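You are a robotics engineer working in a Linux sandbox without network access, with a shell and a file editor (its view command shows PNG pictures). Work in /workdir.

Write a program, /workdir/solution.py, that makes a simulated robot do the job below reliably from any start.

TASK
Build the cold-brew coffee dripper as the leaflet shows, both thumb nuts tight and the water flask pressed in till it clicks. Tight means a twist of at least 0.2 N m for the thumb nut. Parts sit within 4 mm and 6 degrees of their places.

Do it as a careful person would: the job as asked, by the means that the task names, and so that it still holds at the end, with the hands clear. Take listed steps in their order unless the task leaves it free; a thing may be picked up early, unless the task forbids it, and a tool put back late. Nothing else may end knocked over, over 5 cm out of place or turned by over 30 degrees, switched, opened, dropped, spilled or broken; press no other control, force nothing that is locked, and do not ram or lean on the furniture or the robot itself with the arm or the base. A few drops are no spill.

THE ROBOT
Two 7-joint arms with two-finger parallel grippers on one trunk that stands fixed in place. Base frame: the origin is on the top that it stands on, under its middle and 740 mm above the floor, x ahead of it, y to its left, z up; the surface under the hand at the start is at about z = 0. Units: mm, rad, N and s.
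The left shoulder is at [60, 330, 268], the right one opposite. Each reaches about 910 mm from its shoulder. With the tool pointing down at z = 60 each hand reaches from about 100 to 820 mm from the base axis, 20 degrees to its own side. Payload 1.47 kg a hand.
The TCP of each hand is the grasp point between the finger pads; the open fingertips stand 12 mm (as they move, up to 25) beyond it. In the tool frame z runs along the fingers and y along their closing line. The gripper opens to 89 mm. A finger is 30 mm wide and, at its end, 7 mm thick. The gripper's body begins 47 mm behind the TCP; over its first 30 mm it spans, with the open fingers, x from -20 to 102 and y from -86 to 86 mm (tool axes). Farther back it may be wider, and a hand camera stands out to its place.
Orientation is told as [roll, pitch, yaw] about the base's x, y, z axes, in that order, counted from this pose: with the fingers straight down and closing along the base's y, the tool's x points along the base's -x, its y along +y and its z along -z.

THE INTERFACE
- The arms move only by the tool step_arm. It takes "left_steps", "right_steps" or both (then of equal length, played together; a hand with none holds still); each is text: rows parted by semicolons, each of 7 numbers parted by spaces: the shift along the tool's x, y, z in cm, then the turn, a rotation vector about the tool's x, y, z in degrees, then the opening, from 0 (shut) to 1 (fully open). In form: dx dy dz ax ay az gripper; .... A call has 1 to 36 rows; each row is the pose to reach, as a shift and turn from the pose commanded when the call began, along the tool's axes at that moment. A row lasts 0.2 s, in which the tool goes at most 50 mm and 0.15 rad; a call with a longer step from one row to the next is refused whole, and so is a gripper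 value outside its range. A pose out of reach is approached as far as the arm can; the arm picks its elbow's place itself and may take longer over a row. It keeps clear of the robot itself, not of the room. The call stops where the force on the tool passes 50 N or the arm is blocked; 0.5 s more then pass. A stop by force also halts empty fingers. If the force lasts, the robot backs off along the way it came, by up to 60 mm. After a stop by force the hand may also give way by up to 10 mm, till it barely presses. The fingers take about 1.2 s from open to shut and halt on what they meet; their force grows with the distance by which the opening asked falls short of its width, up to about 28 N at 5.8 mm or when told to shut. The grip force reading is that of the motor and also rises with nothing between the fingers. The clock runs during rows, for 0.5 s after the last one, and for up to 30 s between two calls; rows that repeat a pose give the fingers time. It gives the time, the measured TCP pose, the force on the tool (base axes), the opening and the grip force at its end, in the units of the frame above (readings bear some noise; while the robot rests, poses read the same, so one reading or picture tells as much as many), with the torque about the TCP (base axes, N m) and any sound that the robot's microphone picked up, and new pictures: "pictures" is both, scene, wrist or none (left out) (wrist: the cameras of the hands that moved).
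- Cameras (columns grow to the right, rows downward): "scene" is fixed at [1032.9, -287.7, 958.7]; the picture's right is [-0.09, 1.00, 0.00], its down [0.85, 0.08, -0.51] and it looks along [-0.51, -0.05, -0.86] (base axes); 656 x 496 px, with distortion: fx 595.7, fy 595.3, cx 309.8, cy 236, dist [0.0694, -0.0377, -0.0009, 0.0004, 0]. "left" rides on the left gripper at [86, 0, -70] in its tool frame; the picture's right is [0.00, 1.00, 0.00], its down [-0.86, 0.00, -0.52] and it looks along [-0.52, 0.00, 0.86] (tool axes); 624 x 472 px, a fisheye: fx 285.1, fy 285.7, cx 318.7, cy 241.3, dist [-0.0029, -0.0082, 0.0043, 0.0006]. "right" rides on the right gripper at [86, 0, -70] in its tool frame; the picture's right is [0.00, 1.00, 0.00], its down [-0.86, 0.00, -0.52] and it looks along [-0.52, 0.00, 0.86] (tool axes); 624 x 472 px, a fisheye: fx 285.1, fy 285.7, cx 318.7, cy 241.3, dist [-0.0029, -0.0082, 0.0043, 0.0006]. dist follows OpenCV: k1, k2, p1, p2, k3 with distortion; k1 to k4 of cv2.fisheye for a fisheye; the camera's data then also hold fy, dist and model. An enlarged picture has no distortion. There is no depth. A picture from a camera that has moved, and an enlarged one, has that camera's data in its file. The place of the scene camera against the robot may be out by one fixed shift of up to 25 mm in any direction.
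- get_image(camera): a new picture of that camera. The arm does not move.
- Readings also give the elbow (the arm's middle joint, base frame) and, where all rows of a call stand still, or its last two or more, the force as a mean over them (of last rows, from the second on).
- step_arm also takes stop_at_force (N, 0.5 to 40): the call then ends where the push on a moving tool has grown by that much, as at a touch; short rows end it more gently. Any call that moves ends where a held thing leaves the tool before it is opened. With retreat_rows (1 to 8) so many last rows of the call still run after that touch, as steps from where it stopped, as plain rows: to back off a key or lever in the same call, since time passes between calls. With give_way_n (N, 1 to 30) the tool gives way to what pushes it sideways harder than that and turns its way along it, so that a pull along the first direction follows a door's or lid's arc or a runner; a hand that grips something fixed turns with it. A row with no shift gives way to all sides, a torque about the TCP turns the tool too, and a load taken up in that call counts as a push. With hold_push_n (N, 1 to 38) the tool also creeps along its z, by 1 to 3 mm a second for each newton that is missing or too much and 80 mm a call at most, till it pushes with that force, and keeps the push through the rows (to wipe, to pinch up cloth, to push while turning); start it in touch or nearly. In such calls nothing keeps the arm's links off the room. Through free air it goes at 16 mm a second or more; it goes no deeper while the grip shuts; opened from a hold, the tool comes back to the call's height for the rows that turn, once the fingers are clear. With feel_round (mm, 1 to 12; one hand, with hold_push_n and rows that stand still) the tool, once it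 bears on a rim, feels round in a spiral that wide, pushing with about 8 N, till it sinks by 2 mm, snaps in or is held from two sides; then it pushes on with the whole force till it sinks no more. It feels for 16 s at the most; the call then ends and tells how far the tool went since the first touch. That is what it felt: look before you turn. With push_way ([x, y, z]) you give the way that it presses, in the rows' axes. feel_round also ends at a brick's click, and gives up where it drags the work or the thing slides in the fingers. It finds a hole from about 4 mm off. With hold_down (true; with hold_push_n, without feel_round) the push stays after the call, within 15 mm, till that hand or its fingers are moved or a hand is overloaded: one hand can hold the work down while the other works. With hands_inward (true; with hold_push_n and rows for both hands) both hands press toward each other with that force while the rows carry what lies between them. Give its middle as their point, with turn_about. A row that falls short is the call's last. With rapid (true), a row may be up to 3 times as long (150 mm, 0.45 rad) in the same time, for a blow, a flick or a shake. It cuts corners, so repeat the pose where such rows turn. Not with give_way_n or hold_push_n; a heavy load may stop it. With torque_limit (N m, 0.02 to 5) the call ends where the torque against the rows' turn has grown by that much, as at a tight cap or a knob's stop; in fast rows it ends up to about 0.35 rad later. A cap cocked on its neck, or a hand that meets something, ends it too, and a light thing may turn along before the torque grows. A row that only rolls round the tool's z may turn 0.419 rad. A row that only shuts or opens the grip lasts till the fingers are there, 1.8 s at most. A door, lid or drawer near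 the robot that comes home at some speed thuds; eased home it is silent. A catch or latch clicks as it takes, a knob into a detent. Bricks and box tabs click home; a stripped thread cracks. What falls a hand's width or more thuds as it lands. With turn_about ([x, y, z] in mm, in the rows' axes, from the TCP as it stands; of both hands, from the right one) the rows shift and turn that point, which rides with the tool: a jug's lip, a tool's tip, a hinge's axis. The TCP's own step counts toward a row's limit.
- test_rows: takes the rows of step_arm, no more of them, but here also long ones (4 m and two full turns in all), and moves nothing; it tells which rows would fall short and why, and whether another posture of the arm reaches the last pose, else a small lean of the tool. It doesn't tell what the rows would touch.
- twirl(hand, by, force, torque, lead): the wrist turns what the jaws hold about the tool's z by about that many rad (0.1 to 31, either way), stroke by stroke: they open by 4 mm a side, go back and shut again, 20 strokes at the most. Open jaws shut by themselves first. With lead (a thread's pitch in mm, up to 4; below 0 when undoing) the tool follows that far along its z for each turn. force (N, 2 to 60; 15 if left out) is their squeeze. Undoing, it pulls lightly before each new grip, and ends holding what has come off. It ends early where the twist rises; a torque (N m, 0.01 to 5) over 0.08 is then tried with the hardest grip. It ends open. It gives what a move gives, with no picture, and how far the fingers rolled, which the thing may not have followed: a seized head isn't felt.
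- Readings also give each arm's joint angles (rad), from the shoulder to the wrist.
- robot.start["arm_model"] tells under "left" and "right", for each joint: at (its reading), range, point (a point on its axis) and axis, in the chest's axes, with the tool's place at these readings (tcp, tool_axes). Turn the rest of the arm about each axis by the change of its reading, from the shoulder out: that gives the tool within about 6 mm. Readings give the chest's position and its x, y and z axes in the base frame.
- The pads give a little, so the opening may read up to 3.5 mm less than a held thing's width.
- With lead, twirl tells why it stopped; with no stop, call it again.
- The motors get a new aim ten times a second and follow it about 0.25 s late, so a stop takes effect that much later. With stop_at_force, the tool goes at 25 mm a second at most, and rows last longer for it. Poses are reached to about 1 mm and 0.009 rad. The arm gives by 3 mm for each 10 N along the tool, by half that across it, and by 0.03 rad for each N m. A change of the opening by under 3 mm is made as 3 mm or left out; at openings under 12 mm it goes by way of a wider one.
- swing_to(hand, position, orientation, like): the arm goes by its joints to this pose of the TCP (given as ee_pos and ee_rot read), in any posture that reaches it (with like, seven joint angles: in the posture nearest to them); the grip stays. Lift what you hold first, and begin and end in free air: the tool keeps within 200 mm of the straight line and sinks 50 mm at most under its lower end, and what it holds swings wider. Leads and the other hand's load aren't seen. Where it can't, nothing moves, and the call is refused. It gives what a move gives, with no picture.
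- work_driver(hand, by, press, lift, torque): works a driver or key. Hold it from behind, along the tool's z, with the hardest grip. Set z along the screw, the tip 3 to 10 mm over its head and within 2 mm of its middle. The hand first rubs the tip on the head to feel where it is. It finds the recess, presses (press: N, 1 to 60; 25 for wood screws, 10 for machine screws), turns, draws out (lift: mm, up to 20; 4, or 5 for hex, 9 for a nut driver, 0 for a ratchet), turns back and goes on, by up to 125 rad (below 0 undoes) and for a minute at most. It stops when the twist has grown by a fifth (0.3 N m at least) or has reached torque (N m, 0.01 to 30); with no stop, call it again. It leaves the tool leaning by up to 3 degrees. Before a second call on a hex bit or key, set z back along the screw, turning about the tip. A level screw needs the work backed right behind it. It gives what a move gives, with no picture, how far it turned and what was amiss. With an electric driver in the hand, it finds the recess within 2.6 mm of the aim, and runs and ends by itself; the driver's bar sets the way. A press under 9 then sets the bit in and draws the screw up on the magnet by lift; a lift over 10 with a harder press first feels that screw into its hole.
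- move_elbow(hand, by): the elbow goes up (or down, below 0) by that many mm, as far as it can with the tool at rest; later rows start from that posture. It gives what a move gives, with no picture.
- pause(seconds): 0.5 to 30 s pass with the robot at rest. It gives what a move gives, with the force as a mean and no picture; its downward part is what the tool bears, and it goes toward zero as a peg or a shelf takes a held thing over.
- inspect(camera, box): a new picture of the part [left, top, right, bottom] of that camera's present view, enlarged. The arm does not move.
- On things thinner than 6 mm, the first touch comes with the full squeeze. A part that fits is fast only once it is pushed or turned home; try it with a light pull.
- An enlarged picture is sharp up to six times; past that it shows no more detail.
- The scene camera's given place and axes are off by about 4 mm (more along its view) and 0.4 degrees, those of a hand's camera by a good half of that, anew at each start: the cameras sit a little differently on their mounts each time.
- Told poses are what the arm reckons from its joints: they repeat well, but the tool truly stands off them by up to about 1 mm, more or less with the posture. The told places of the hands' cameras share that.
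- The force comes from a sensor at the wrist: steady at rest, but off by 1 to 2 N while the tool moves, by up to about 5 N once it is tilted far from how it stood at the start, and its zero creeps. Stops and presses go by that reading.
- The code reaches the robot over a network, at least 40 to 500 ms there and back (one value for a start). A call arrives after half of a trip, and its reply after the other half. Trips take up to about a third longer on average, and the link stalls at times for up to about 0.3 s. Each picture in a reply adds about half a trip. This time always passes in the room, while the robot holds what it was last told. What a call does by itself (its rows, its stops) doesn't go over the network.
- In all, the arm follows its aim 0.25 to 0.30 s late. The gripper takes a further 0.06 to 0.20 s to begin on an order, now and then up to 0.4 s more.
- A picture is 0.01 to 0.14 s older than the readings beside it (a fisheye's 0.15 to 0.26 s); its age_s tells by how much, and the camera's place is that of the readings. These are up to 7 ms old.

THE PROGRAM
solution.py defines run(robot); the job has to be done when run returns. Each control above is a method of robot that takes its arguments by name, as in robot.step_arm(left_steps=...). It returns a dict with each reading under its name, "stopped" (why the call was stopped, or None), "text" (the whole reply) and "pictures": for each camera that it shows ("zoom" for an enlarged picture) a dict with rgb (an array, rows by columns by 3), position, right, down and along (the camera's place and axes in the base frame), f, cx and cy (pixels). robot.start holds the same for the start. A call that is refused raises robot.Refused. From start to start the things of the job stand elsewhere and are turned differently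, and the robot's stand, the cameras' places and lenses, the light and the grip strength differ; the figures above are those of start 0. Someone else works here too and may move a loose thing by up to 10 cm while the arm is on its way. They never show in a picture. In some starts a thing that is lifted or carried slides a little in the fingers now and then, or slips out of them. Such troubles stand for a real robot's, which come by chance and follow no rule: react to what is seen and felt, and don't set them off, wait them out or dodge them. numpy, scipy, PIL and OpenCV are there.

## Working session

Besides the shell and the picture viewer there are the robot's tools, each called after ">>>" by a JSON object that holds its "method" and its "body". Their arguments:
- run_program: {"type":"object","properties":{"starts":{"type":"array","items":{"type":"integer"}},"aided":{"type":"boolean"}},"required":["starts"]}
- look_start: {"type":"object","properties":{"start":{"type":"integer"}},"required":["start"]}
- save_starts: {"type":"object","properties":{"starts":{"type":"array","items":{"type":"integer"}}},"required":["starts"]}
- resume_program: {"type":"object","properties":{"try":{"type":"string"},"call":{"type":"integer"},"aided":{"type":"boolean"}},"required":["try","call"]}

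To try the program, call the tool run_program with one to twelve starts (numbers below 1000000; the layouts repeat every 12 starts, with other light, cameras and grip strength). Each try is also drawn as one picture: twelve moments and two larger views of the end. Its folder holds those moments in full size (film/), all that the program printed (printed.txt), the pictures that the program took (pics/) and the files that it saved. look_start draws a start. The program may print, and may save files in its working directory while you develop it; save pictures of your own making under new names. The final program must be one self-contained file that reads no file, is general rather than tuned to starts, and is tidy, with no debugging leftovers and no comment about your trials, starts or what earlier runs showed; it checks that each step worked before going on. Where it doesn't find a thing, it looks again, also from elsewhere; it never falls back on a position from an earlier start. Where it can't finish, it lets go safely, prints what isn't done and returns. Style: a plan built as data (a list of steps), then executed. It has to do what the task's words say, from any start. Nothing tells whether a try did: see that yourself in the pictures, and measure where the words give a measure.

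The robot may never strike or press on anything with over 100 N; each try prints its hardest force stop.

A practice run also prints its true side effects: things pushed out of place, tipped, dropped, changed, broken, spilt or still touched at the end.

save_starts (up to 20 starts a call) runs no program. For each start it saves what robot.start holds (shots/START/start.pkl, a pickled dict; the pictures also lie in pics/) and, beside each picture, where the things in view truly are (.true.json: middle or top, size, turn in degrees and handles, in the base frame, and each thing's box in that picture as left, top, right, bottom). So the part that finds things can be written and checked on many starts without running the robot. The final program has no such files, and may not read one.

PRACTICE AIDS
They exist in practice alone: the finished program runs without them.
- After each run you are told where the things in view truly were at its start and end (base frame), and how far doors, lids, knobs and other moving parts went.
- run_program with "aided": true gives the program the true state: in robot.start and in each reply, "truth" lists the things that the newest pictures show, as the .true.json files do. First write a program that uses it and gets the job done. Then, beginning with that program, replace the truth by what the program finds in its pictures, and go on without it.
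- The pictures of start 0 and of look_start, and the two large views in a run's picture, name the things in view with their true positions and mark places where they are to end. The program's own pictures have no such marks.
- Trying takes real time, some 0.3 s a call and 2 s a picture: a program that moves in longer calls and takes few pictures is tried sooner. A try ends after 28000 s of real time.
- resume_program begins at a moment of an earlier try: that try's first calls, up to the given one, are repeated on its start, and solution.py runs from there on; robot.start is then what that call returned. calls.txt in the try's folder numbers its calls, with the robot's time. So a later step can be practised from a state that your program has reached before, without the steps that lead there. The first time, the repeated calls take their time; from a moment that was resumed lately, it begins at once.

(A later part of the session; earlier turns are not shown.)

```bash
cd /workdir; cat src/50_planning*; cat src/60_rig*
```

```text
# ---------------------------------------------------------------- planning of motions

ROOMY = 20.0        # clearance (mm) at which a hand may swing
SNUG = 1.5          # least clearance of a hand on a straight way
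PAD_SPOTS = [(0, 0), (6, 0), (-6, 0), (11.5, 0), (-11.5, 0), (0, 6), (0, 13), (0, 21)]     # aside, and from the tip
ROBOT = [Body(MAST, frame()), *(Body(STAND, frame(SHOULDER[side] * [1, 1, 0])) for side in SIDES)]
BERTHS = [Body(BERTH, stand.pose) for stand in ROBOT[1:]]


def hand_gaps(poses, gap, bodies, stride=1):
    """Clearance of the hand at each tool pose; a stride makes it rough and quick. A berth needs less margin."""
    model = hand(gap)
    points = carried(poses, model.points[::stride])
    return np.min(np.minimum(gaps(points, bodies) - model.radii[::stride], 4 * gaps(points, BERTHS)), -1)


def load_gaps(poses, kind, grip, bodies):
    """Clearance of a held part at each tool pose."""
    return gaps(carried(np.asarray(poses) @ grip, kind.shape.skin(9)), bodies).min(-1)


def ball_gaps(middles, radii, others, other_radii):
    squares = (np.sum(middles ** 2, -1)[..., :, None] + np.sum(others ** 2, -1)[..., None, :]
               - 2 * middles @ others.swapaxes(-1, -2))
    return np.min(np.sqrt(np.abs(squares)) - radii[:, None] - other_radii, (-1, -2))


def whole_arm(side, joints):
    """Middles and radii of balls that fill an arm with its hand."""
    balls = np.concatenate([arm_balls(side, joints), carried(tool_pose(side, joints), HAND_BALLS)], -2)
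    return balls, np.concatenate([BALL_RADII, HAND_BALL_RADII])


@dataclass
class Visit:
    """How a hand comes to a part at rest and leaves it: empty along its own axis, laden upwards."""
    side: str
    pose: np.ndarray            # the tool at the part
    grip: np.ndarray            # the part in the tool frame
    opening: float
    backs: np.ndarray           # the tool along the empty way
    lifts: np.ndarray           # the tool along the laden way
    back_joints: np.ndarray
    lift_joints: np.ndarray
    cost: float


@dataclass(eq=False)
class Seat:
    """Where a part is to rest, and how far above that it enters what guides it."""
    pose: np.ndarray
    entry: float = 0.0
    cost: float = 0.0


def closes_freely(kind, tool):
    """Whether a hand, with the tool at a pose in a part's frame, meets that with the faces of its pads alone."""
    return (kind.shape.distance(to_world(tool, hand(kind.grip[2]).coarse)).min() > 7
            and kind.shape.distance(to_world(tool, hand(kind.grip[2] + 6).fine)).min() > 2.3)


@functools.cache
def grips(kind):
    """Ways to hold a part, as (cost, whether the tool is on its axis, the tool in its frame), the best first."""
    low, high, width = kind.grip
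    heights, step = np.arange(low + 0.25, high, 0.5), (high - low) ** 1.3 / 22
    found = []
    for lean in np.radians(kind.leans):
        axes, options = spin(1, lean) @ POINTING_DOWN, []
        for (aside, depth), height in itertools.product(PAD_SPOTS, np.arange(low - 6, high + 6, step)):
            tool = frame(Z * height - axes @ [aside, 0, fingertip(width) - depth], axes)
            x, _, z = to_local(tool, heights[:, None] * Z).T - np.array([[0], [0], [fingertip(width)]])
            pressed = (np.abs(x) < PAD_HALF_WIDTH - 2.5) & (z < -0.5) & (z > 2 - PAD_LENGTH)
            length, axial = pressed.sum() * 0.5, lean == aside == 0
            end_on = kind.clarity < 1 and angle_between(to_world(tool, HAND_CAMERA) - kind.shape.middle, Z) < 0.45
            if length >= 3 + (high - low) / 6 and (axial or kind.folds != 2):
                options.append((1.8 * max(0, 1 - length / min(27, high - low - 2)) + 0.04 * abs(x[pressed].mean())
                                + 0.03 * max(0, 5 + z[pressed].mean()) + 0.004 * (high - heights[pressed].mean())
                                - 0.003 * z[pressed].mean() + 0.5 * np.arcsin(np.sin(lean)) ** 2 + 0.6 * (lean > 0)
                                + 2 * end_on, axial, tool))
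        kept = []
        for cost, axial, tool in sorted(options, key=lambda option: option[0]):
            if all(np.linalg.norm(tool - other) > 0.9 * step for _, _, other in kept) and closes_freely(kind, tool):
                kept.append((cost, axial, tool))
        found += kept
    return sorted(found, key=lambda grip: grip[0])


def turns_about_axis(kind, free):
    """Turns of a hand about a part's axis; free says whether the pads may take another spot of the part."""
    if kind.folds == 2 and free:
        angles = np.radians([side + skew for side in (0, 180) for skew in (0, -20, 20, -30, 30, -38, 38)])
    else:
        angles = np.linspace(0, 2 * np.pi, kind.folds or 24, endpoint=False)
    return np.array([frame(axes=spin(2, angle)) for angle in angles])


class Planner:
    """Finds ways for the arms among the bodies of the room."""

    def __init__(self, bodies, arms):
        self.bodies, self.arms = bodies, arms
        self.random = np.random.default_rng(0)
        self.remembered = {}
        self.barred = []                        # (side, tool pose) that is not to be tried again
        self.shunned = [Body(FENCE, frame())]   # room in which something may stand

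    def one(self, kind):
        return next(body for body in self.bodies if body.kind is kind)

    def things(self, *ignored):
        held = [arm.held for arm in self.arms.values()]
        return [body for body in self.bodies + ROBOT if body not in ignored and body not in held]

    def obstacles(self, *ignored):
        return self.things(*ignored) + self.shunned

    @contextlib.contextmanager
    def shunning(self, kind, pose):
        self.shunned.append(Body(kind, pose))
        try:
            yield
        finally:
            self.shunned.pop()

    @contextlib.contextmanager
    def venturing(self, side, pose):
        """Bars a tool pose if what is tried for it fails."""
        self.barred.append((side, pose))
        yield
        self.barred[:] = [entry for entry in self.barred if entry[1] is not pose]

    def arm_gaps(self, side, joints, parked=True):
        """Clearance of an arm's links from the room, from the other arm (parked or as it is) and from itself."""
        balls, radii = whole_arm(side, joints)
        idle = self.arms[OTHER[side]]
        things = [body for body in self.obstacles() if body not in ROBOT]
        count = len(BALL_RADII)
        return np.min([
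            np.min(gaps(balls[..., :count, :], things, 135) - BALL_RADII - BALL_BULGES, -1),
            np.min(gaps(balls[..., FOREARM_BALLS:count, :], ROBOT, 75) - BALL_RADII[FOREARM_BALLS:], -1) - 8,
            ball_gaps(balls, radii, *whole_arm(idle.side, idle.rest if parked else idle.joints)) - 45,
            ball_gaps(balls[..., WRIST_BALLS:, :], radii[WRIST_BALLS:],
                      balls[..., :FOREARM_BALLS, :], radii[:FOREARM_BALLS]) - 8,
            ball_gaps(balls[..., count:, :], radii[count:],
                      balls[..., FOREARM_BALLS:WRIST_BALLS, :], radii[FOREARM_BALLS:WRIST_BALLS])], 0)

    def efforts(self, side, pose):
        """The postures that reach a pose, and what each costs."""
        options = postures(side, pose)
        costs = 0.4 * strain(side, options) + np.abs(options - self.arms[side].joints) @ JOINT_LEVERS / 3500
        return options[costs < 4.5], costs[costs < 4.5]

    def least_efforts(self, side, poses):
        """About the least that reaching each pose costs."""
        least = []
        for pose, key in zip(poses, np.round(poses * [9, 9, 9, 0.04]).astype(int)):
            key = side, key.tobytes(), self.arms[side].joints.tobytes()
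            if key not in self.remembered:
                self.remembered[key] = self.efforts(side, pose)[1].min(initial=99) if pose[2, 2] < 0.3 else 99
            least.append(self.remembered[key])
        return np.array(least)

    def good_postures(self, side, pose, count=3):
        """A few unlike postures that reach a pose with the links clear, as (cost, joints)."""
        options, costs = self.efforts(side, pose)
        if not len(options) or any(side == other and np.all(np.array(apart(pose, barred)) < (25, 0.2))
                                   for other, barred in self.barred):
            return []
        room = self.arm_gaps(side, options)
        costs = np.where(room > 0, costs + 0.02 * np.maximum(0, 25 - room), np.inf)
        chosen = []
        while len(chosen) < count and np.isfinite(costs.min()):
            best = np.argmin(costs)
            chosen.append((costs[best], options[best]))
            costs[np.abs(options - options[best]).max(1) < 0.5] = np.inf
        return chosen

    def visit(self, side, body, seat, tool, budget):
        """The visit of a hand, at tool in the part's frame, to a part in its seat; None if there is none in budget."""
        kind, pose, grip = body.kind, seat.pose @ tool, inverse(tool)
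        width, others = kind.grip[2], self.obstacles(body)
        shut = hand_gaps(pose, width, others)
        if shut < SNUG:
            return None
        openings = np.minimum(width + np.array([26, 16, 9, 5]), FULL_GAP)
        room = np.array([hand_gaps(pose, opening, others) for opening in openings])
        costs = tightness(np.minimum(room, shut)) + [0, 0.1, 0.4, 1.2]
        opening, cost = openings[np.argmin(costs)], costs.min() + seat.cost
        options = self.good_postures(side, pose) if cost < budget else []
        if not options or cost + options[0][0] > budget:
            return None

        backs = np.array([shifted(pose, -pose[:3, 2] * way) for way in np.arange(10, 181, 10)])
        room = hand_gaps(backs, opening, others)
        own = hand_gaps(backs, opening, [Body(kind, seat.pose)])
        backs = way_out(backs, np.minimum(room, own + 1), np.minimum(room, own), 5)
        if backs is None:
            return None
        for slant in (0, 1):
            rises = np.arange(10, seat.entry + 141, 10)
            lifts = np.array([shifted(pose, Z * rise - slant * max(0, rise - seat.entry - 20) * pose[:3, 2])
                              for rise in rises])
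            room, load = hand_gaps(lifts, width, others), load_gaps(lifts, kind, grip, others)
            guided = rises < seat.entry + 8
            lifts = way_out(lifts, np.where(guided, room, np.minimum(room, load + 2)), np.minimum(room, load),
                            int(seat.entry + 45) // 10)
            if lifts is None:
                continue
            for effort, joints in options:
                ways = [follow(side, joints, [*way[2::3], way[-1]]) for way in (backs, lifts)]
                if cost + effort < budget and all(way is not None and self.arm_gaps(side, way).min() > 0
                                                  and joint_room(way).min() > 0.12 for way in ways):
                    return Visit(side, pose, grip, opening, backs, lifts, ways[0][-1], ways[1][-1],
                                 cost + effort + 0.3 * slant)
        return None

    def prospects(self, side, body, seats, tools, budget):
        """The pairs of a seat and a pose of the tool on a part that may be within budget, as (least cost, pair)."""
        pairs = list(itertools.product(seats, tools))
        poses = (np.array([seat.pose for seat in seats])[:, None] @ tools).reshape(-1, 4, 4)
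        least = self.least_efforts(side, poses) + np.repeat([seat.cost for seat in seats], len(tools))
        cheap = np.flatnonzero(least < budget)
        if len(cheap):
            least[cheap] += tightness(hand_gaps(poses[cheap], body.kind.grip[2], self.obstacles(body), 7))
        return [(least[k], pairs[k]) for k in np.argsort(least) if least[k] < budget]

    def best_visit(self, side, body, prospects, budget):
        best = None
        for least, (seat, tool) in prospects:
            visit = self.visit(side, body, seat, tool, budget) if least < budget else None
            if visit:
                best, budget = visit, visit.cost - 0.15
        return best

    def placing(self, side, body, seats, grip, budget=9.0):
        """The best way to set a part down that is held with this grip."""
        tools = turns_about_axis(body.kind, False) @ inverse(grip)
        return self.best_visit(side, body, self.prospects(side, body, seats, tools, budget), budget)

    def transfers(self, body, seats, axial, entry, budget):
        """Better and better ways to take a part up, out of a guide as deep as entry, to set it in one of the seats."""
        for (cost, on_axis, tool), side in itertools.product(grips(body.kind), SIDES):
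            tools, spent = turns_about_axis(body.kind, True) @ tool, cost + self.arms[side].reluctance
            for choice in tools[:, None] if body.kind.folds == 2 else [tools]:
                if (axial and not on_axis) or spent > budget - 0.4 or not closes_freely(body.kind, choice[0]):
                    continue
                picks = self.prospects(side, body, [Seat(body.pose, entry)], choice, budget - spent)
                places = picks and self.prospects(side, body, seats, turns_about_axis(body.kind, False) @ choice[0],
                                                  budget - spent - picks[0][0])
                place = places and self.best_visit(side, body, places, budget - spent - picks[0][0])
                pick = place and self.best_visit(side, body, picks, budget - spent - place.cost)
                if pick:
                    budget = spent + pick.cost + place.cost - 0.2
                    yield pick

    def transfer(self, body, seats, axial=False, entry=0.0):
        self.remembered = {}
        return [None, *self.transfers(body, seats, axial, entry, 8)][-1] if seats else None

    def leads_on(self, body, seat, goals, axial):
        """Whether a part could be taken from a seat to one of the goals."""
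        pose, body.pose = body.pose, seat.pose
        try:
            return any(self.transfers(body, goals, axial, 0, 7))
        finally:
            body.pose = pose

    def resting_places(self, body, attitude, lift):
        """Seats over free spots of the board, lift mm clear of it, for a part that has an attitude but for its yaw."""
        grid = itertools.product(range(-300, 301, 20), range(-110, 111, 20), [BOARD_TOP])
        spots = to_world(self.one(BOARD).pose, list(grid))
        standing = [other for other in self.obstacles(body) if other.kind not in (BOARD, TABLE)]
        room = np.min([gaps(spots + Z * z, standing, 110) for z in (5, 60, 130)], 0)
        merits = room - np.abs(np.linalg.norm(spots - SHOULDER["right"] * [1, 1, 0], axis=1) - 450) / 8
        seats = []
        for _ in range(3):
            spot = spots[np.argmax(merits)]
            merits[np.linalg.norm(spots - spot, axis=1) < 120] = -np.inf
            for yaw in np.arange(0, 2 * np.pi, np.pi / 2 if attitude[2, 2] < 1 or body.kind.folds else 7):
                axes = spin(2, yaw) @ attitude
                lowest = ((body.shape.corners - body.shape.middle) @ axes[2]).min()
                seats.append(Seat(frame(spot - axes @ body.shape.middle + (lift - lowest) * Z, axes)))
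< truncated lines 284-306 >
...) / 20,
                         poses[1:count]))
        return max(ways, key=lambda way: way[0])[1]

    def overhang(self, arm, joints):
        """How far beyond the edge of the board a hand holds its load in each posture."""
        if not arm.held:
            return np.zeros(len(joints))
        middles = carried(tool_pose(arm.side, joints) @ arm.grip, arm.held.shape.middle[None])[:, 0]
        return np.max(np.abs(to_local(self.one(BOARD).pose, middles)[:, :2]) - BOARD.shape.box[1, :2], 1)

    def can_swing(self, arm, start, end, margin, overhang):
        """Whether the way is clear by a margin, but for its very ends, when all joints turn evenly along it."""
        path = np.linspace(start, end, int(np.abs(end - start) @ JOINT_LEVERS / (margin + 5)) + 3)
        if self.overhang(arm, path).max() > overhang:
            return False
        room = self.swing_gaps(arm, path)
        eased = margin / 7 * np.arange(len(path)) - 3
        return np.all(room > np.minimum(np.minimum(room[0] + eased, room[-1] + eased[::-1]), margin))

    def waypoints(self, arm, goal):
        """Batches of postures through which a way to a goal may lead, the likeliest first."""
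        for spread in (0, 0.05, 0.25, 0.25, 0.5, 0.5, 0.8, 0.8):
            shares = np.tile([0, 1, 0.5], 12 if spread else 3)[:, None] * np.ones(7)
            if spread:
                shares[::2] = self.random.integers(2, size=shares[::2].shape)
            raised = np.repeat(np.resize([0.18, 0.4, 0.7], len(shares) // 3), 3)[:, None] * RAISE
            yield arm.joints + shares * (goal - arm.joints) + raised + self.random.normal(0, spread, shares.shape)
            if not spread:
                yield np.reshape([*escapes(arm.side, arm.joints), *escapes(arm.side, goal)], (-1, 7))

    def route(self, arm, goal, direct, margin, leeway=10.0):
        """Postures through which the arm can swing to the goal, or None; a load stays over the board if it can."""
        nodes = [arm.joints, goal]
        overhang = self.overhang(arm, nodes).max(initial=-25) + leeway
        blocked, free = set() if direct else {(0, 1)}, set()
        for extra in self.waypoints(arm, goal):
            extra = extra[(joint_room(extra).min(1) > 0.2) & (strain(arm.side, extra) < 9)]
            if len(extra):
                clear = (self.swing_gaps(arm, extra) > margin + 3) & (self.overhang(arm, extra) < overhang)
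                nodes += list(extra[clear])
            lengths = np.abs(np.array(nodes)[:, None] - nodes) @ JOINT_LEVERS + 150
            for _ in range(40):
                for pair in blocked:
                    lengths[pair] = np.inf
                before = csgraph.dijkstra(lengths, indices=0, return_predecessors=True)[1]
                if before[1] < 0:
                    break
                path = [1]
                while path[0]:
                    path.insert(0, before[path[0]])
                for a, b in zip(path, path[1:]):
                    if (a, b) not in free and not self.can_swing(arm, nodes[a], nodes[b], margin, overhang):
                        blocked.add((a, b))
                        break
                    free.add((a, b))
                else:
                    return [nodes[k] for k in path[1:]]
        arm.held and LOG.say("OVERHANG", leeway, arm.held.kind.name)  #DEV
        return self.route(arm, goal, direct, margin, np.inf) if arm.held and leeway < np.inf else None

    def vantage(self, arm, point, distance, rise, bearing, ignored=()):
        """The posture from which the hand's camera sees a point as nearly as it can from the wished direction."""
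        options = []
        for farther, steeper, aside, roll in itertools.product((0, 50, 110), (0, 0.25, -0.25),
                                                               np.radians(range(-180, 180, 30)), (0, -0.8, 0.8)):
            toward = heading(bearing + aside, min(rise + steeper, 1.5))
            options.append((farther / 110 + 2.5 * angle_between(toward, heading(bearing, rise)) + 0.5 * abs(roll),
                            point + (distance + farther) * toward,
                            spin(2, bearing + aside + np.pi) @ spin(1, min(rise + steeper, 1.5) - np.pi / 2)
                            @ spin(2, roll) @ spin(1, GAZE) @ POINTING_DOWN))
        best, budget = None, np.inf
        for cost, eye, axes in sorted(options, key=lambda option: option[0]):
            if cost > budget:
                break
            pose = frame(eye - axes @ arm.mount[:3, 3], axes)
            if (hand_gaps(pose, arm.gap, self.obstacles()) < ROOMY + 3
                    or gaps(np.linspace(eye, point, 40)[:-3], self.things(*ignored)).min() < 0):
                continue
            for effort, joints in self.good_postures(arm.side, pose, 1):
                if cost + effort < budget:
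                    best, budget = joints, cost + effort
        return best


def escapes(side, joints):
    """Postures on straight ways up and back from a posture."""
    pose = tool_pose(side, joints)
    for direction in (Z, -pose[:3, 2], unit(Z - pose[:3, 2])):
        path = [joints]
        for way in range(50, 301, 50):
            path = follow(side, path[-1], [shifted(pose, way * direction)])
            if path is None:
                break
            yield path[-1]


def legs(arm, start, end, bend):
    """Postures on an even turn of the joints, so close that the tool goes nearly straight from each to the next.

    With a load, it also turns nearly evenly; bend is the share of the usual tolerance that is allowed.
    """
    path = np.linspace(start, end, 9)
    poses = tool_pose(arm.side, path)
    distance, angle = np.max([apart(pose, blend(poses[0], poses[-1], k / 8)) for k, pose in enumerate(poses)], 0)
    sink = poses[[0, -1], 2, 3].min() - poses[:, 2, 3].min()
    if max(distance / 170, sink / 35, angle / 0.05 if arm.held else 0) < bend:
        return [end]
    return legs(arm, start, path[4], bend) + legs(arm, path[4], end, bend)


def tightness(room):
    return np.where(room < SNUG, np.inf, 0.02 * np.maximum(0, 15 - room) + 0.25 * np.maximum(0, 4.5 - room))


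def way_out(poses, passing, ending, least):
    """The first poses of a straight way: at least so many, none too tight, and up to one that has room to swing."""
    blocked = np.flatnonzero(passing < SNUG)
    ending = np.minimum(ending, ROOMY)[:blocked[0] if len(blocked) else None]
    if len(ending) <= least or ending[least:].max() < 9:
        return None
    return poses[:least + np.argmax(ending[least:]) + 1]


# ---------------------------------------------------------------- the robot


class Setback(Exception):
    """Something did not go as planned."""


class NoWay(Setback):
    """An arm can't get to where it should."""


class Astray(Setback):
    """A thing isn't where it was thought to be."""

    def __init__(self, body, message):
        super().__init__(f"the {body.kind.name} {message}")
        self.body = body


class Arm:
    """The readings of one arm, and what its hand holds."""

    def __init__(self, side, start):
        self.side, self.reluctance = side, 0.9 * SIDES.index(side)
        self.held = self.grip = None        # a body, and its pose in the tool frame
        self.calibrated = False
        self.dead_ends = 0                  # how often in a row no way was found for it
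        self.note(start)
        self.opening = self.gap
        options = postures(side, frame(PARKED[side], spin(2, np.pi / 2) @ POINTING_DOWN))
        self.rest = options[np.argmin(strain(side, options))]
        self.mount = inverse(self.pose) @ told_pose(start["pictures"][side])

    def note(self, reply):
        position, angles, self.joints, self.gap, self.force, self.torque = (
            np.array(reply[f"{self.side}_{name}"], float)[()]
            for name in ("ee_pos", "ee_rot", "joint angles", "finger_gap", "contact_force", "torque"))
        self.pose = frame(position, Rotation.from_euler("xyz", angles).as_matrix() @ POINTING_DOWN)
        if self.held:
            self.held.pose = self.pose @ self.grip

    def hold(self, body, pose):
        self.held, self.grip, body.pose = body, inverse(self.pose) @ pose, pose

    def rows(self, poses):
        lines = []
        for pose in poses:
            change = inverse(self.pose) @ pose
            row = [*change[:3, 3] / 10, *np.degrees(turn_vector(change[:3, :3])), min(1, self.opening / FULL_GAP)]
            lines.append(" ".join(f"{value:.4f}" for value in row))
        return {f"{self.side}_steps": "; ".join(lines)}


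class Rig:
    """The robot's controls and cameras."""

    def __init__(self, robot, bodies):
        self.robot, self.lenses = robot, robot.start["pictures"]
        self.arms = {side: Arm(side, robot.start) for side in SIDES}
        self.planner = Planner(bodies, self.arms)
        self.corrections = {camera: np.eye(4) for camera in self.lenses}
        self.greys = dict.fromkeys(self.lenses, USUAL_GREY)
        self.settled, self.sounds = True, ""

    def call(self, control, **arguments):
        reply = getattr(self.robot, control)(**arguments)
        for arm in self.arms.values():
            arm.note(reply)
        self.settled = control == "pause"
        self.sounds += " ".join(line for line in reply["text"].splitlines() if line.startswith("heard"))
        LOG.call(control, arguments, reply)  #DEV
        for arm in self.arms.values():
            if arm.held and arm.gap < arm.held.kind.grip[2] - 5:
                body, arm.held = arm.held, None
                raise Astray(body, "slipped out of the fingers")
        return reply

    def settle(self):
        if not self.settled:
            self.call("pause", seconds=0.5)

    def step(self, arm, poses, **options):
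        """Takes the tool through poses; gives the last reply."""
        for first in range(0, len(poses), 36):
            reply = self.call("step_arm", **arm.rows(poses[first:first + 36]), **options)
            if reply["stopped"]:
                break
        return reply

    def glide(self, arm, pose, pace=20.0, **options):
        """Moves the tool straight to a pose, by pace mm a row; raises a setback if it doesn't get there."""
        for _ in range(2):
            stopped = self.step(arm, straight(arm.pose, pose, pace), **options)["stopped"]
            if apart(arm.pose, pose)[0] < 3:
                return
            if stopped:
                break
        raise Setback(f"the {arm.side} hand was held up")

    def open(self, arm, gap):
        arm.opening = gap
        self.step(arm, [arm.pose])

    def withdraw(self, arm, gap=None):
        """Takes a hand straight out from among things, and then sets its opening if a gap is given."""
        poses = self.planner.retreat(arm, gap or arm.gap)
        if len(poses):
            self.step(arm, poses, stop_at_force=20)
        if gap and abs(gap - arm.gap) > 2:
            self.open(arm, gap)

    def hop(self, arm, joints):
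        """Swings an arm to a posture by the robot's own way; tells whether it got there."""
        pose = tool_pose(arm.side, joints)
        angles = Rotation.from_matrix(pose[:3, :3] @ POINTING_DOWN).as_euler("xyz")
        try:
            reply = self.call("swing_to", hand=arm.side, position=pose[:3, 3].tolist(), orientation=angles.tolist(),
                              like=joints.tolist())
        except self.robot.Refused:
            LOG.say("REFUSED", traceback.format_exc().splitlines()[-1], arm.joints, joints)  #DEV
            return False
        if reply["stopped"]:
            raise Setback(f"the {arm.side} arm was stopped ({reply['stopped']})")
        np.abs(arm.joints - joints).max() > 0.3 and LOG.say("POSTURE", arm.joints, joints)  #DEV
        return np.abs(arm.joints - joints).max() < 0.6

    def swing(self, arm, goal):
        """Takes an arm to a posture, round what is in the way; the other arm is parked first."""
        if goal is not arm.rest:
            self.park(self.arms[OTHER[arm.side]])
        for bend, direct in ((1, True), (0.25, True), (0.5, False), (0.5, False)):
            route = self.planner.route(arm, goal, direct, max(7, ROOMY - 3 - 4 * arm.dead_ends))
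            if not route:
                break
            if all(self.hop(arm, joints) for start, end in zip([arm.joints, *route], route)
                   for joints in legs(arm, start, end, bend)):
                arm.dead_ends = 0
                return
        arm.dead_ends += 1
        LOG.say("NOWAY", repr(arm.joints), repr(goal))  #DEV
        self.planner.barred.append((arm.side, tool_pose(arm.side, goal)))
        raise NoWay(f"the {arm.side} arm finds no way")

    def park(self, arm):
        if apart(arm.pose, tool_pose(arm.side, arm.rest))[0] > 10:
            self.swing(arm, arm.rest)

    def view(self, camera, picture):
        blinds = [(body.shape, body.pose, 3.0) for body in ROBOT]
        for arm in self.arms.values():
            if arm.side == camera:
                blinds.append((hand(arm.gap).shape, arm.pose, 1.2))
            else:
                blinds.append((Shape(Balls(*whole_arm(arm.side, arm.joints))), np.eye(4), 15.0))
        pose = told_pose(picture)
        if camera in self.arms:
            pose[:3, 3] = to_world(self.arms[camera].pose, self.arms[camera].mount[:3, 3])
        v = View(picture, pose @ self.corrections[camera], blinds, self.greys[camera]); v.cam = camera; v.arms = {s: (a.pose, a.joints, a.gap) for s, a in self.arms.items()}; LOG.n += picture is not self.lenses[camera]; return v  #DEV
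        return View(picture, pose @ self.corrections[camera], blinds, self.greys[camera])

    def picture(self, camera):
        self.settle()
        return self.view(camera, self.robot.get_image(camera=camera)["pictures"][camera])

    def prospect(self, camera):
        """A view without a new picture, to tell where things would show in one."""
        lens = self.lenses[camera]
        view = self.view(camera, lens)
        if camera in self.arms:
            view.camera = self.arms[camera].pose @ self.arms[camera].mount @ self.corrections[camera]
        return view

    def close_up(self, camera, points):
        """A picture that is enlarged to show some points."""
        self.settle()
        view = self.prospect(camera)
        pixels = view.project(points)
        pixels = pixels[view.contains(pixels, 0)]
        if not len(pixels):
            return self.picture(camera)
        size = np.array(view.rgb.shape[1::-1])
        half = np.minimum(np.maximum(np.ptp(pixels, axis=0) / 2 + 6, 40), (size - 2) / 2)
        if half.max() > 215:
            return self.picture(camera)
        middle = np.clip((pixels.min(0) + pixels.max(0)) / 2, half, size - 1 - half)
        box = np.concatenate([middle - half, middle + half]).round().astype(int).tolist()
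        return self.view(camera, self.robot.inspect(camera=camera, box=box)["pictures"]["zoom"])
```

```bash
cd /workdir; cat src/70_scout*
```

```text
# ---------------------------------------------------------------- looking

SURE = 0.5          # share of a part's edges that agree where it truly is
CERTAIN = 0.65      # share that another thing doesn't reach
LIKELY = 0.33       # merit of a match that is worth a closer look
PLAYS = (1.2, 3, 7, 3, 3, 7, 7)                 # how far (mm) a thing is taken to be off, fit after fit
TIPS = (0, 0.3, -0.3, 0.6, -0.6, 0.9, -0.9)     # how far (rad) a part is taken to have tipped between the pads


def with_axis_across(grip, kind):
    """A grip as flat pads leave it: the part's axis midway between them, a flat side on each."""
    middle = Z * np.mean(kind.grip[:2])
    axes = turn_onto(grip[:3, 2], unit(grip[:3, 2] * [1, 0, 1])) @ grip[:3, :3]
    if kind.folds == 4:
        axes = axes @ spin(2, -wrap(4 * np.arctan2(axes[1, 0], axes[1, 1])) / 4)
    return frame(to_world(grip, middle) * [1, 0, 1] - axes @ middle, axes)


def grip_belief(arm, play, tip):
    """Where a held part may be, if it has tipped (rad) about the closing line and can have slid by play (mm)."""
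    kind, closing = arm.held.kind, unit(arm.grip[1, :3] * [1, 1, 0])
    pivot = frame(Z * np.mean(kind.grip[:2]), np.array([np.cross(closing, Z), closing, Z]).T)
    return Belief(arm.held.pose @ pivot @ frame(axes=spin(1, tip)) @ inverse(pivot), (play, 0.5, play),
                  (0.012, play / 30, play / 30 if kind.folds == 2 else 0.012), pivot)


def loose_belief(kind, pose, play, rise):
    """Where a part at rest may be, if it can be off by play sideways and by rise upwards (mm)."""
    return Belief(pose, (play, play, rise), (rise / 30, rise / 30, play / 30), frame(kind.shape.middle, pose[:3, :3].T))


def flat_belief(pose, play):
    return Belief(pose, (play, play, 1), (0.003, 0.003, play / 150))


def yaw_of(direction):
    return np.arctan2(direction[1], direction[0])


def levelled(pose):
    return frame(pose[:3, 3], spin(2, yaw_of(pose[:3, 0])))


def leaning_through(pose, hole, clearance=1.0):
    """A post's pose, leant no more than it takes for the post to pass through a hole."""
    hole = to_local(pose, hole)
    excess = max(0, 1 - clearance / (np.hypot(*hole[:2]) + 1e-9))
    return pose @ frame(axes=turn_onto(Z, hole * [excess, excess, 1]))


def distinctness(kind, pose, views):
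    """How well a part's edges show in some views: less for glass, and for a nut from the side of its collar."""
    facing = [max(0, pose[:3, 2] @ unit(pose[:3, 3] - view.eye)) for view in views if kind is NUT]
    return kind.clarity / (1 + 0.2 * np.mean(facing or 0))


def around(body, margin):
    """Points that enclose a body with a margin."""
    skin = body.shape.skin(body.shape.reach / 8)
    return to_world(body.pose, skin + margin * unit(skin - body.shape.middle))


class Scout:
    """Keeps track of things that are near where they are thought to be."""

    def __init__(self, rig):
        self.rig, self.planner, self.bodies, self.one = rig, rig.planner, rig.planner.bodies, rig.planner.one

    def dripper(self):
        return [body for body in self.bodies if body.home is not None]

    def blinds(self, *ignored):
        return as_blinds([body for body in self.bodies if body not in ignored and body.kind not in (TABLE, BOARD)])

    def aim(self, arm, point, distance, rise, bearing, ignored=()):
        """Aims an empty hand's camera at a point, from a direction in degrees; tells whether it could."""
        self.rig.withdraw(arm, FULL_GAP)
        joints = self.planner.vantage(arm, point, distance, np.radians(rise), np.radians(bearing), ignored)
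        if joints is None:
            return False
        try:
            self.rig.swing(arm, joints)
        except NoWay:
            return False
        return True

    def lookout(self, point, distance, rise, bearing, ignored=()):
        """Aims the camera of whichever empty hand can at a point; gives that arm, or None."""
        for arm in self.rig.arms.values():
            if arm.held or not arm.calibrated and self.planner.vantage(
                    arm, point, distance, np.radians(rise), np.radians(bearing), ignored) is None:
                continue
            self.prepare(arm)
            if self.aim(arm, point, distance, rise, bearing, ignored):
                return arm
        return None

    def calibrate(self, arm, play):
        """Finds how a hand's camera truly sits, from views of the plinth, which may be off by play (mm)."""
        plinth, views = self.one(PLINTH), []
        for rise, bearing in ((80, 180), (55, 225), (55, 135), (55, 45), (55, -45)):
            if self.aim(arm, plinth.middle, max(290, self.height() + 120), rise, bearing, self.dripper()):
                views.append(self.rig.close_up(arm.side, around(plinth, play)))
        belief, correction = flat_belief(plinth.pose, play), Belief(np.eye(4), 3, 0.007)
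        agreement = fit([(plinth.shape, belief)], views, self.blinds(plinth), (2 * play, 7, 5, 3, 2, 1.2, 0.8, 0.6),
                        [0.3] * len(views), correction)
        LOG.keep([(plinth.shape, belief)], play); LOG.fit(views, agreement); LOG.say("cal", correction.departure, belief.pose[:3, 3])  #DEV
        if agreement < CERTAIN:
            raise Astray(plinth, "isn't where it seemed")
        self.rig.corrections[arm.side] = self.rig.corrections[arm.side] @ correction.pose
        self.move_dripper(belief.pose)
        arm.calibrated = True

    def tune(self, camera, views):
        """Takes the tone of the board as a camera's grey."""
        grid = list(itertools.product(range(-360, 361, 15), range(-160, 161, 15), [BOARD_TOP]))
        points = to_world(self.one(BOARD).pose, grid)
        samples = [view.sample(tones(view, 0.8), view.project(points[view.shows(points)])) for view in views]
        self.rig.greys[camera] = np.median(np.vstack(samples), 0)
        for view in views:
            view.grey = self.rig.greys[camera]
        colour_map.cache_clear()

    def prepare(self, arm):
        if not arm.calibrated:
            self.calibrate(arm, 2)
            self.tune(arm.side, [self.rig.picture(arm.side)])

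    def height(self):
        return max(to_world(part.pose, part.shape.corners)[:, 2].max() for part in self.dripper())

    def move_dripper(self, pose):
        for part in self.dripper():
            part.pose = levelled(pose) @ part.home

    def measure(self, body, views, poses, plays):
        """How well a part agrees with the views, and where, when it is fitted from the best of some first poses."""
        finds = []
        for k, start in enumerate(poses):
            def items(play):
                return [(body.shape, loose_belief(body.kind, start, play, play if len(views) > 1 else 0.8))]

            agreement, (pose,) = best_fit(items, views, self.blinds(body), (3,) if k else plays)
            doubt = unrest(body.kind, pose, self.planner.things(body)) * (len(views) > 1) + 0.03 * bool(k)
            finds.append((agreement / distinctness(body.kind, pose, views) - doubt, pose))
            LOG.hush = True  #DEV
        LOG.hush = False; len(poses) > 1 and LOG.say("   alikes", np.array([m for m, p in finds]))  #DEV
        return max(finds, key=merit_of)

    def track(self, view, body):
        """Measures a part that isn't held; tells whether it was seen."""
        poses = [body.pose, *(look_alikes(POST, body.pose) if body.kind is POST else ())]
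        merit, pose = self.measure(body, [view], poses, PLAYS)
        if merit > SURE:
            body.pose = pose
        return merit > SURE

    def track_held(self, view, arm):
        """Measures how a part lies in the hand; tells whether it was seen."""
        body, finds = arm.held, []
        for tip in TIPS:
            agreement, (pose,) = best_fit(lambda play: [(body.shape, grip_belief(arm, play, tip))], [view],
                                          self.blinds(body), (3, 7) if tip else (0.3, *PLAYS, 12, 12, 12))
            finds.append((agreement / body.kind.clarity - 0.08 * bool(tip), pose))
            if finds[-1][0] > 0.75:
                break
        merit, pose = max(finds, key=merit_of)
        if merit > SURE:
            arm.hold(body, pose)
        return merit > SURE

    def track_dripper(self, views, near, plays=PLAYS):
        """Measures the dripper near a point: it may sway as a whole, and each part in its play."""
        parts = self.dripper()

        def items(play):
            motion = Belief(np.eye(4), play, play / 250, frame(near))
            return [(part.shape, Belief(part.pose, *(np.multiply(own, min(1, play)) for own in part.kind.play),
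                                        rides_on=motion)) for part in parts]

        agreement, poses = best_fit(items, views, self.blinds(*parts), plays)
        if agreement > SURE:
            for part, pose in zip(parts, poses):
                part.pose = pose
            for post, shelf in itertools.product(parts, parts):
                if post.kind is POST and shelf.kind is NARROW_SHELF:
                    post.pose = leaning_through(post.pose, to_world(shelf.pose, post.home[:3, 3] * X))
        return agreement > SURE

    def close_views(self, body):
        """Enlarged views of a part from unlike sides."""
        middle, views = body.middle, []
        facing = np.degrees(yaw_of(SHOULDER["right"] - middle))
        for rise, bearing in ((50, 55), (50, -55), (50, 180), (85, 0)):
            arm = self.lookout(middle, 170 + body.shape.reach, rise, facing + bearing, [body])
            if arm:
                views.append(self.rig.close_up(arm.side, around(body, 18)))
                if angle_between(views[0].eye - middle, views[-1].eye - middle) > 0.6:
                    break
        return views

    def examine(self, body):
        """Looks closely whether a loose part is about where it seems, and puts its pose right; gives the views."""
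        for _ in range(2):
            views, middle = self.close_views(body), body.middle
            merit, pose = self.measure(body, views, [body.pose, *look_alikes(body.kind, body.pose)], (3,))
            if merit < 0.82:
                other = recognise(body.kind, views, middle, [known for known in self.bodies if known is not body])[1]
                if other is not None:
                    merit, pose = max((merit, pose), self.measure(body, views, [other], (3,)), key=merit_of)
            if merit > SURE:
                body.pose = pose
            if np.linalg.norm(body.middle - middle) < 15:
                break
        return views if merit > CERTAIN else []


class Searcher(Scout):
    """Finds things whose place isn't known."""

    def find_plinth(self, views, known, spots):
        poll = Poll(views, self.one(BOARD).pose, (480, 280), [], heights=(25, 45))
        merit, pose = max([(0, None), *(recognise(PLINTH, views, spot, known)
                                        for spot in [*spots, *poll.spots(PLINTH, known, 3)])], key=merit_of)
        LOG.say("plinth", merit, pose)  #DEV
        return pose if merit > SURE else None

    def overview(self):
        """Finds the board, the leaflet and the plinth from high above."""
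        for control in (self.rig.withdraw, self.rig.park):
            for side in SIDES[::-1]:
                control(self.rig.arms[side])
        arm, scene, fresh = self.rig.arms["right"], self.rig.picture("scene"), []
        for reach, bearings in ((420, (-45, 5, 55)), (620, (65, 25, -15))):
            fresh += [self.rig.picture(arm.side) for bearing in bearings
                      if self.aim(arm, SHOULDER[arm.side] * [1, 1, 0] + reach * heading(np.radians(bearing)),
                                  520, 75, bearing + 180)]
            LOG.views("over", [scene, *fresh])  #DEV
            poll = Poll([scene, *fresh], frame((400, 0, 0)), (600, 950), [], 12, np.arange(BOARD_TOP, 300, 36))
            self.bodies[1:] = [Body(BOARD, poll.sheet(BOARD)[1])]
            self.tune("scene", [scene])
            self.tune(arm.side, fresh)
            merit, pose = poll.sheet(LEAFLET)
            self.bodies.append(Body(LEAFLET, pose))
            LOG.say("sheets", merit, *[(b.kind.name, b.pose[:3, 3], round(np.degrees(yaw_of(b.pose[:3, 0])))) for b in self.bodies[1:]])  #DEV
            pose = self.find_plinth(fresh, self.bodies, [])
            if merit > 0.4 and pose is not None:
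                self.bodies.append(Body(PLINTH, pose, np.eye(4)))
                return
        raise Setback("the board, the plinth and the leaflet weren't all found")

    def tour(self, stations, distance=320):
        """Wide views of (point, rise, bearing) stations."""
        arms = (self.lookout(point, distance, rise, bearing, self.bodies) for point, rise, bearing in stations)
        return [self.rig.picture(arm.side) for arm in arms if arm]

    def rounds(self):
        """Stations from which the whole board shows, and others that show it and the table round it differently."""
        board = self.one(BOARD).pose
        yaw = np.degrees(yaw_of(board[:3, 0]))
        return [[(to_world(board, (u, v, 20)), rise, yaw + bearing) for v, rise, bearing in sides for u in spots]
                for spots, sides in (((-280, -90, 100, 290), ((-70, 80, 90), (70, 55, -90), (0, 55, 90))),
                                     ((-330, -110, 110, 330), ((-170, 60, 0), (170, 60, 180), (0, 45, 45))),
                                     ((-420, -140, 140, 420), ((-230, 80, -90), (230, 80, 90), (0, 70, -135))))]

    def settle_board(self, views):
        """Puts the board, the table and the leaflet right, and adds the board's fixtures."""
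        for body in (self.one(BOARD), self.one(LEAFLET)):
            belief = flat_belief(body.pose, 15)
            fit([(body.shape, belief)], views, self.blinds(body), (30, 20, 12, 8, 5, 3))
            LOG.say(body.kind.name, belief.pose[:3, 3], np.degrees(np.arctan2(belief.pose[1, 0], belief.pose[0, 0])))  #DEV
            body.pose = levelled(belief.pose)
        pose = self.one(TABLE).pose = self.one(BOARD).pose
        pose[2, 3] = self.one(PLINTH).pose[2, 3] - BOARD_TOP
        self.bodies.append(Body(FIXTURES, max(
            (pose, pose @ frame(axes=spin(2, np.pi))),
            key=lambda pose: fit([(FIXTURES.shape, flat_belief(pose, 1))], views, self.blinds(), (3, 2, 1.5)))))

    def confirm(self, kind, poses):
        """Adds a part at the first of the poses where a close look shows one; tells whether it did."""
        for pose in poses:
            body, found = Body(kind, pose), False
            self.bodies.append(body)
            try:
                found = self.examine(body)
            finally:
                if not found:
                    self.bodies.remove(body)
            if found:
                return True
        return False

    def gather(self, kinds, views, poll, doubt=0):
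        """Adds the parts of these kinds that show in the views; gives the kinds that don't.

        With more doubt, more and poorer matches are looked at.
        """
        LOG.views("tour", views)  #DEV
        missing = []
        for kind in kinds:
            finds = []
            for spot in poll.spots(kind, self.bodies, 5 + 2 * doubt):
                finds.append(recognise(kind, views, spot, self.bodies))
                if finds[-1][0] > 0.9 * kind.clarity:
                    break
            finds.sort(key=merit_of, reverse=True)
            LOG.say("gather", kind.name, *[(round(m, 2), Body(kind, p).middle.round()) for m, p in finds if p is not None])  #DEV
            if not self.confirm(kind, [pose for merit, pose in finds[:3 + doubt] if merit > LIKELY / (1 + doubt)]):
                missing.append(kind)
        return missing

    def search(self, kinds, views):
        """Tours the table round after round till parts of all these kinds are found."""
        for doubt, stations in enumerate(self.rounds()):
            views = views + self.tour(stations)
            if not any(body.kind is FIXTURES for body in self.bodies):
                self.settle_board(views)
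            poll = Poll(views, self.one(BOARD).pose, (560, 380), [self.one(LEAFLET)])
            kinds = self.gather(kinds, views, poll, doubt)
            if not kinds:
                return
        raise Setback("can't find the " + ", the ".join(kind.name for kind in kinds))

    def survey(self, kinds):
        """Finds all that stands on the table."""
        self.bodies[:] = [Body(TABLE, frame())]
        with self.planner.shunning(HAZE, frame()):
            self.overview()
        self.planner.shunned[1:] = [Body(BEYOND, self.one(BOARD).pose)]
        with self.planner.shunning(CROWD, self.one(BOARD).pose):
            self.calibrate(self.rig.arms["right"], 6)
            self.search(kinds, [])

    def seek(self, kind, poses, near):
        """Finds a part that has gone astray: at one of some poses, else near a point, else anywhere."""
        with self.planner.shunning(CROWD, self.one(BOARD).pose):
            if not self.confirm(kind, poses):
                views = self.tour([(near * [1, 1, 0] + 20 * Z, 55, bearing) for bearing in (45, 135, 225, 315)])
                poll = Poll(views, frame(near * [1, 1, 0]), (150, 150), [self.one(LEAFLET)],
                            heights=np.arange(10, self.height() + 50, 16))
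                if self.gather([kind], views, poll):
                    self.search([kind], views)

    def seek_dripper(self):
        """Finds the dripper again, which may have been moved."""
        plinth, height = self.one(PLINTH), self.height()
        with self.planner.shunning(HAZE, frame(Z * (height - HAZE.shape.box[1, 2]))):
            views = self.tour([(plinth.middle, 60, bearing) for bearing in (45, 135, 225, 315)], height + 220)
        pose = self.find_plinth(views, [body for body in self.bodies if body.home is None], [plinth.middle])
        if pose is None:
            raise Setback("can't find the plinth")
        self.move_dripper(pose @ frame(axes=spin(2, np.pi * (pose[:3, 0] @ plinth.pose[:3, 0] < 0))))
        self.calibrate(next(arm for arm in self.rig.arms.values() if not arm.held), 4)
```

```bash
cd /workdir; sed -n 280,310p src/50_planning*; sed -n 1,250p src/80_work*
```

```text
            for yaw in np.arange(0, 2 * np.pi, np.pi / 2 if attitude[2, 2] < 1 or body.kind.folds else 7):
                axes = spin(2, yaw) @ attitude
                lowest = ((body.shape.corners - body.shape.middle) @ axes[2]).min()
                seats.append(Seat(frame(spot - axes @ body.shape.middle + (lift - lowest) * Z, axes)))
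        return seats

    def swing_gaps(self, arm, joints):
        """Clearance of an arm, its hand and its load in each posture."""
        poses, others = tool_pose(arm.side, joints), self.obstacles()
        room = hand_gaps(poses, arm.gap, others, 3) - 1
        if arm.held:
            room = np.minimum(room, load_gaps(poses, arm.held.kind, arm.grip, others))
        return np.minimum(room, self.arm_gaps(arm.side, joints, False) + ROOMY - 2)

    def retreat(self, arm, gap):
        """The tool poses along the roomiest straight way on which a hand gets room to swing, and to open to a gap."""
        others, back, ways = self.obstacles(), -arm.pose[:3, 2], []
        for direction in (Z, unit(Z + back), back):
            poses = np.array([shifted(arm.pose, direction * way) for way in np.arange(0, 201, 10)])
            room = np.minimum(hand_gaps(poses, arm.gap, others), np.maximum(hand_gaps(poses, gap, others), 0))
            if arm.held:
                room = np.minimum(room, load_gaps(poses, arm.held.kind, arm.grip, others))
            room = np.minimum(room, ROOMY)
            while len(poses) > 1 and follow(arm.side, arm.joints, poses) is None:
                poses, room = poses[:-2], room[:-2]
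            count = np.argmax(room) + 1
            ways.append((10 * room.max() + 5 * np.minimum(room[:count], 0).sum() + np.sum(room[:count] - ROOMY) / 20,
                         poses[1:count]))
        return max(ways, key=lambda way: way[0])[1]

    def overhang(self, arm, joints):
# ---------------------------------------------------------------- handling


def differs(a, b, distance, angle):
    return np.any(np.array(apart(a, b)) > (distance, angle))


def has_slid(arm, grip):
    """Whether a held part lies markedly otherwise in the hand than in an earlier grip."""
    top = frame(Z * arm.held.kind.grip[1])
    return differs(arm.grip @ top, grip @ top, 5, 0.09)


def over(arm, seat, height):
    """The tool pose, nearest to the present one, that holds a part squarely at a height over its seat."""
    body = arm.held
    axes = turn_onto(body.pose[:3, 2], seat.pose[:3, 2]) @ body.pose[:3, :3]
    if body.kind.folds:
        axes = axes @ spin(2, wrap(body.kind.folds * yaw_of(axes.T @ seat.pose[:3, 0])) / body.kind.folds)
    return frame(seat.pose[:3, 3] + height * Z, axes) @ inverse(arm.grip)


def height_over(arm, seat):
    return arm.held.pose[2, 3] - seat.pose[2, 3]


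class Hands:
    """Takes parts up and sets them down."""

    def __init__(self, rig, scout):
        self.rig, self.planner, self.scout = rig, rig.planner, scout
        self.origin = None      # the seat from which the held part was taken
        self.taken = None       # the side and the tool pose with which it was taken

    def approach(self, body, visit):
        """Brings an open hand to a part, looking at that on the way; gives the arm."""
        arm, tool = self.rig.arms[visit.side], inverse(visit.grip)
        self.scout.prepare(arm)
        self.rig.withdraw(arm, visit.opening)
        with self.planner.venturing(arm.side, visit.pose):
            self.rig.swing(arm, visit.back_joints)
        for way, pace in ((35, 10), (0, 4)):
            view = self.rig.close_up(arm.side, around(body, 15))
            if body.home is None and not self.scout.track(view, body):
                raise Astray(body, "isn't where it was")
            if body.home is not None and not self.scout.track_dripper([view], body.middle):
                raise Astray(self.scout.one(PLINTH), "isn't where it was")
            goal = body.pose @ tool
            if differs(goal, visit.pose, 9, 0.2):
                raise Setback(f"the {body.kind.name} has moved")
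            with self.planner.venturing(arm.side, visit.pose):
                self.rig.glide(arm, shifted(goal, -way * goal[:3, 2]), pace, stop_at_force=6)
        return arm

    def sees_in_hand(self, arm, view=None):
        return self.scout.track_held(view or self.rig.close_up(arm.side, around(arm.held, 15)), arm)

    def look_in_hand(self, arm, view=None):
        if not self.sees_in_hand(arm, view):
            self.rig.settle()
            raise Astray(arm.held, "doesn't lie in the hand as it should")

    def pick(self, body, visit, entry=0.0):
        """Takes a part up, out of a guide as deep as entry; gives the arm."""
        arm = self.approach(body, visit)
        self.origin, self.taken = Seat(body.pose, entry), (arm.side, visit.pose)
        self.rig.open(arm, 0)
        if abs(arm.gap + 0.3 - body.kind.grip[2]) > 3:
            self.planner.barred.append(self.taken)
            self.rig.open(arm, visit.opening)
            raise Astray(body, "isn't between the fingers as it should be")
        arm.hold(body, arm.pose @ with_axis_across(inverse(arm.pose) @ body.pose, body.kind))
        lifts = [shifted(arm.pose, pose[:3, 3] - visit.pose[:3, 3]) for pose in visit.lifts]
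        if self.rig.step(arm, lifts, stop_at_force=15)["stopped"]:
            self.rig.settle()
            raise Setback(f"the {body.kind.name} caught on something")
        self.look_in_hand(arm)
        return arm

    def descend(self, arm, seat, gate):
        """Lowers a held part till it meets something, slowly at the gate and near its seat."""
        heights = [height_over(arm, seat)]
        while heights[-1] > -6:
            heights.append(heights[-1] - (4 if 8 < heights[-1] < gate - 4 else 1))
        self.rig.step(arm, [shifted(arm.pose, (height - heights[0]) * Z) for height in heights], stop_at_force=5)

    def release(self, arm, visit):
        """Opens the hand and takes it back along its axis."""
        arm.held = None
        self.rig.open(arm, visit.opening)
        self.rig.glide(arm, shifted(arm.pose, visit.backs[-1][:3, 3] - visit.pose[:3, 3]), 10, stop_at_force=8)

    def carry(self, arm, seats):
        """Takes a held part to above one of some seats; gives the visit there, or None if there is no way."""
        for _ in range(4):
            visit = self.planner.placing(arm.side, arm.held, seats, arm.grip)
            with contextlib.suppress(NoWay):
                if visit:
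                    with self.planner.venturing(arm.side, visit.pose):
                        self.rig.swing(arm, visit.lift_joints)
                return visit
        return None

    def put_down(self, arm, seats):
        """Sets a held part down in one of some seats; tells whether there was a way to."""
        body = arm.held
        visit = self.carry(arm, seats)
        if not visit:
            return False
        self.sees_in_hand(arm)
        seat = Seat(visit.pose @ visit.grip)
        self.rig.step(arm, straight(arm.pose, over(arm, seat, 8), 8), stop_at_force=5)
        self.descend(arm, seat, 0)
        self.release(arm, visit)
        if not self.scout.track(self.rig.close_up(arm.side, around(body, 15)), body):
            raise Astray(body, "didn't stay where it was put")
        return True

    def resting_places(self, body):
        """Groups of free seats for a part: upright if it can stand, and lying if it is round or long."""
        ways = (body.kind.stands, AXES, 0), (body.kind.folds != 2, spin(1, np.pi / 2), 2)
        return [self.planner.resting_places(body, attitude, lift) for suits, attitude, lift in ways if suits]

    def put_aside(self, arm):
        """Sets a held part down on a free spot, or else where it came from; at worst as it hangs in the hand."""
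        self.rig.withdraw(arm)
        groups = self.resting_places(arm.held)
        askew = [self.planner.resting_places(arm.held, POINTING_DOWN @ arm.grip[:3, :3], lift) for lift in (2, 8, 16)]
        if any(self.put_down(arm, seats) for seats in (groups[0], [self.origin], groups[-1], *askew)):
            self.planner.barred.append(self.taken)

    def stopovers(self, body, goal, axial):
        """The free seats from which a part can go on to a goal, and then those from which it can go to these."""
        free, goals = sum(self.resting_places(body), []), [goal]
        for axial in (axial, False):
            goals = [seat for seat in free if goals and self.planner.leads_on(body, seat, goals, axial)]
            free = [seat for seat in free if seat not in goals]
            yield goals

    def relay(self, body, entry, groups):
        """Takes a part to a seat of the first group that it can be taken to; tells whether there was one."""
        for seats in groups:
            visit = self.planner.transfer(body, seats, entry=entry)
            if visit:
                arm = self.pick(body, visit, entry)
                if not self.put_down(arm, seats):
                    raise Setback(f"there is no way to set the {body.kind.name} down")
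                return True
        return False


# ---------------------------------------------------------------- the steps


@dataclass
class Survey:
    """Finds the board, the leaflet, the plinth and the loose parts."""
    kinds: tuple
    title = "find the parts"
    action = "survey"


@dataclass
class Fit:
    """Sets a part on its hosts, with its foot at a place in the frame of each."""
    part: str
    kind: Kind
    hosts: tuple
    place: tuple
    entry: float        # how far above its place the part begins to be guided
    gate: float         # how far above its place the guide gets tight
    rest: float = 0.0   # how far above its place it comes to rest by itself
    action = "install"

    @property
    def title(self):
        return f"set in the {self.part}"


@dataclass
class Tighten:
    """Turns a nut till it takes a twist (N m)."""
    part: str
    torque: float
    title: str
    action = "tighten"


@dataclass
class Press:
    """Presses a part down by its rim, harder each time (N), till it clicks."""
    part: str
    forces: tuple
    title: str
    action = "press"


ATTEMPTS = 20
THREAD_PITCH = 1.25
RIM_GAP = 49.0      # the opening at which both fingertips bear on the flask's rim


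class Builder:
    """Carries out the steps of a plan."""

    def __init__(self, robot, plan):
        self.plan, self.bodies = plan, []
        self.rig = Rig(robot, self.bodies)
        self.planner, self.scout = self.rig.planner, Searcher(self.rig)
        self.hands = Hands(self.rig, self.scout)
        self.mishaps = Setback, robot.Refused, ValueError, LookupError, ArithmeticError, cv2.error
        self.fits = {step.part: step for step in plan if isinstance(step, Fit)}
        self.parts = {}         # the bodies of the dripper, by name
        self.done = []          # steps
        self.astray = []        # bodies that have to be found again
        self.at_nut = None      # the visit of a hand that has set a nut on and is still round it

    def carry_out(self):
        """Works through the plan; gives the steps that aren't done."""
        setbacks, troubled = collections.Counter(), False
        while left := [step for step in self.plan if step not in self.done]:
            step = left[0]
            LOG.say("=====", step.title); LOG.save()  #DEV
            try:
                if troubled and self.parts:
                    self.recover(step)
                getattr(self, step.action)(step)
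                self.done.append(step)
                self.planner.barred.clear()
                troubled = False
            except self.mishaps as setback:
                print(f"{step.title}: {setback}")
                LOG.say("SETBACK", setback, "" if isinstance(setback, Setback) else traceback.format_exc())  #DEV
                if isinstance(setback, Astray) and self.parts and setback.body not in self.astray:
                    self.astray.append(setback.body)
                setbacks[step.title] += 1
                troubled, self.at_nut = True, None
                if setbacks[step.title] == ATTEMPTS:
                    break
        self.stand_clear()
        return left

    def clear_hands(self):
        """Leaves both hands empty and out from among things."""
        for arm in self.rig.arms.values():
            if arm.held:
                self.rig.open(arm, 0)
                self.hands.put_aside(arm)
            if not arm.held and arm.opening == 0:
                self.rig.open(arm, min(FULL_GAP, arm.gap + 10))
```

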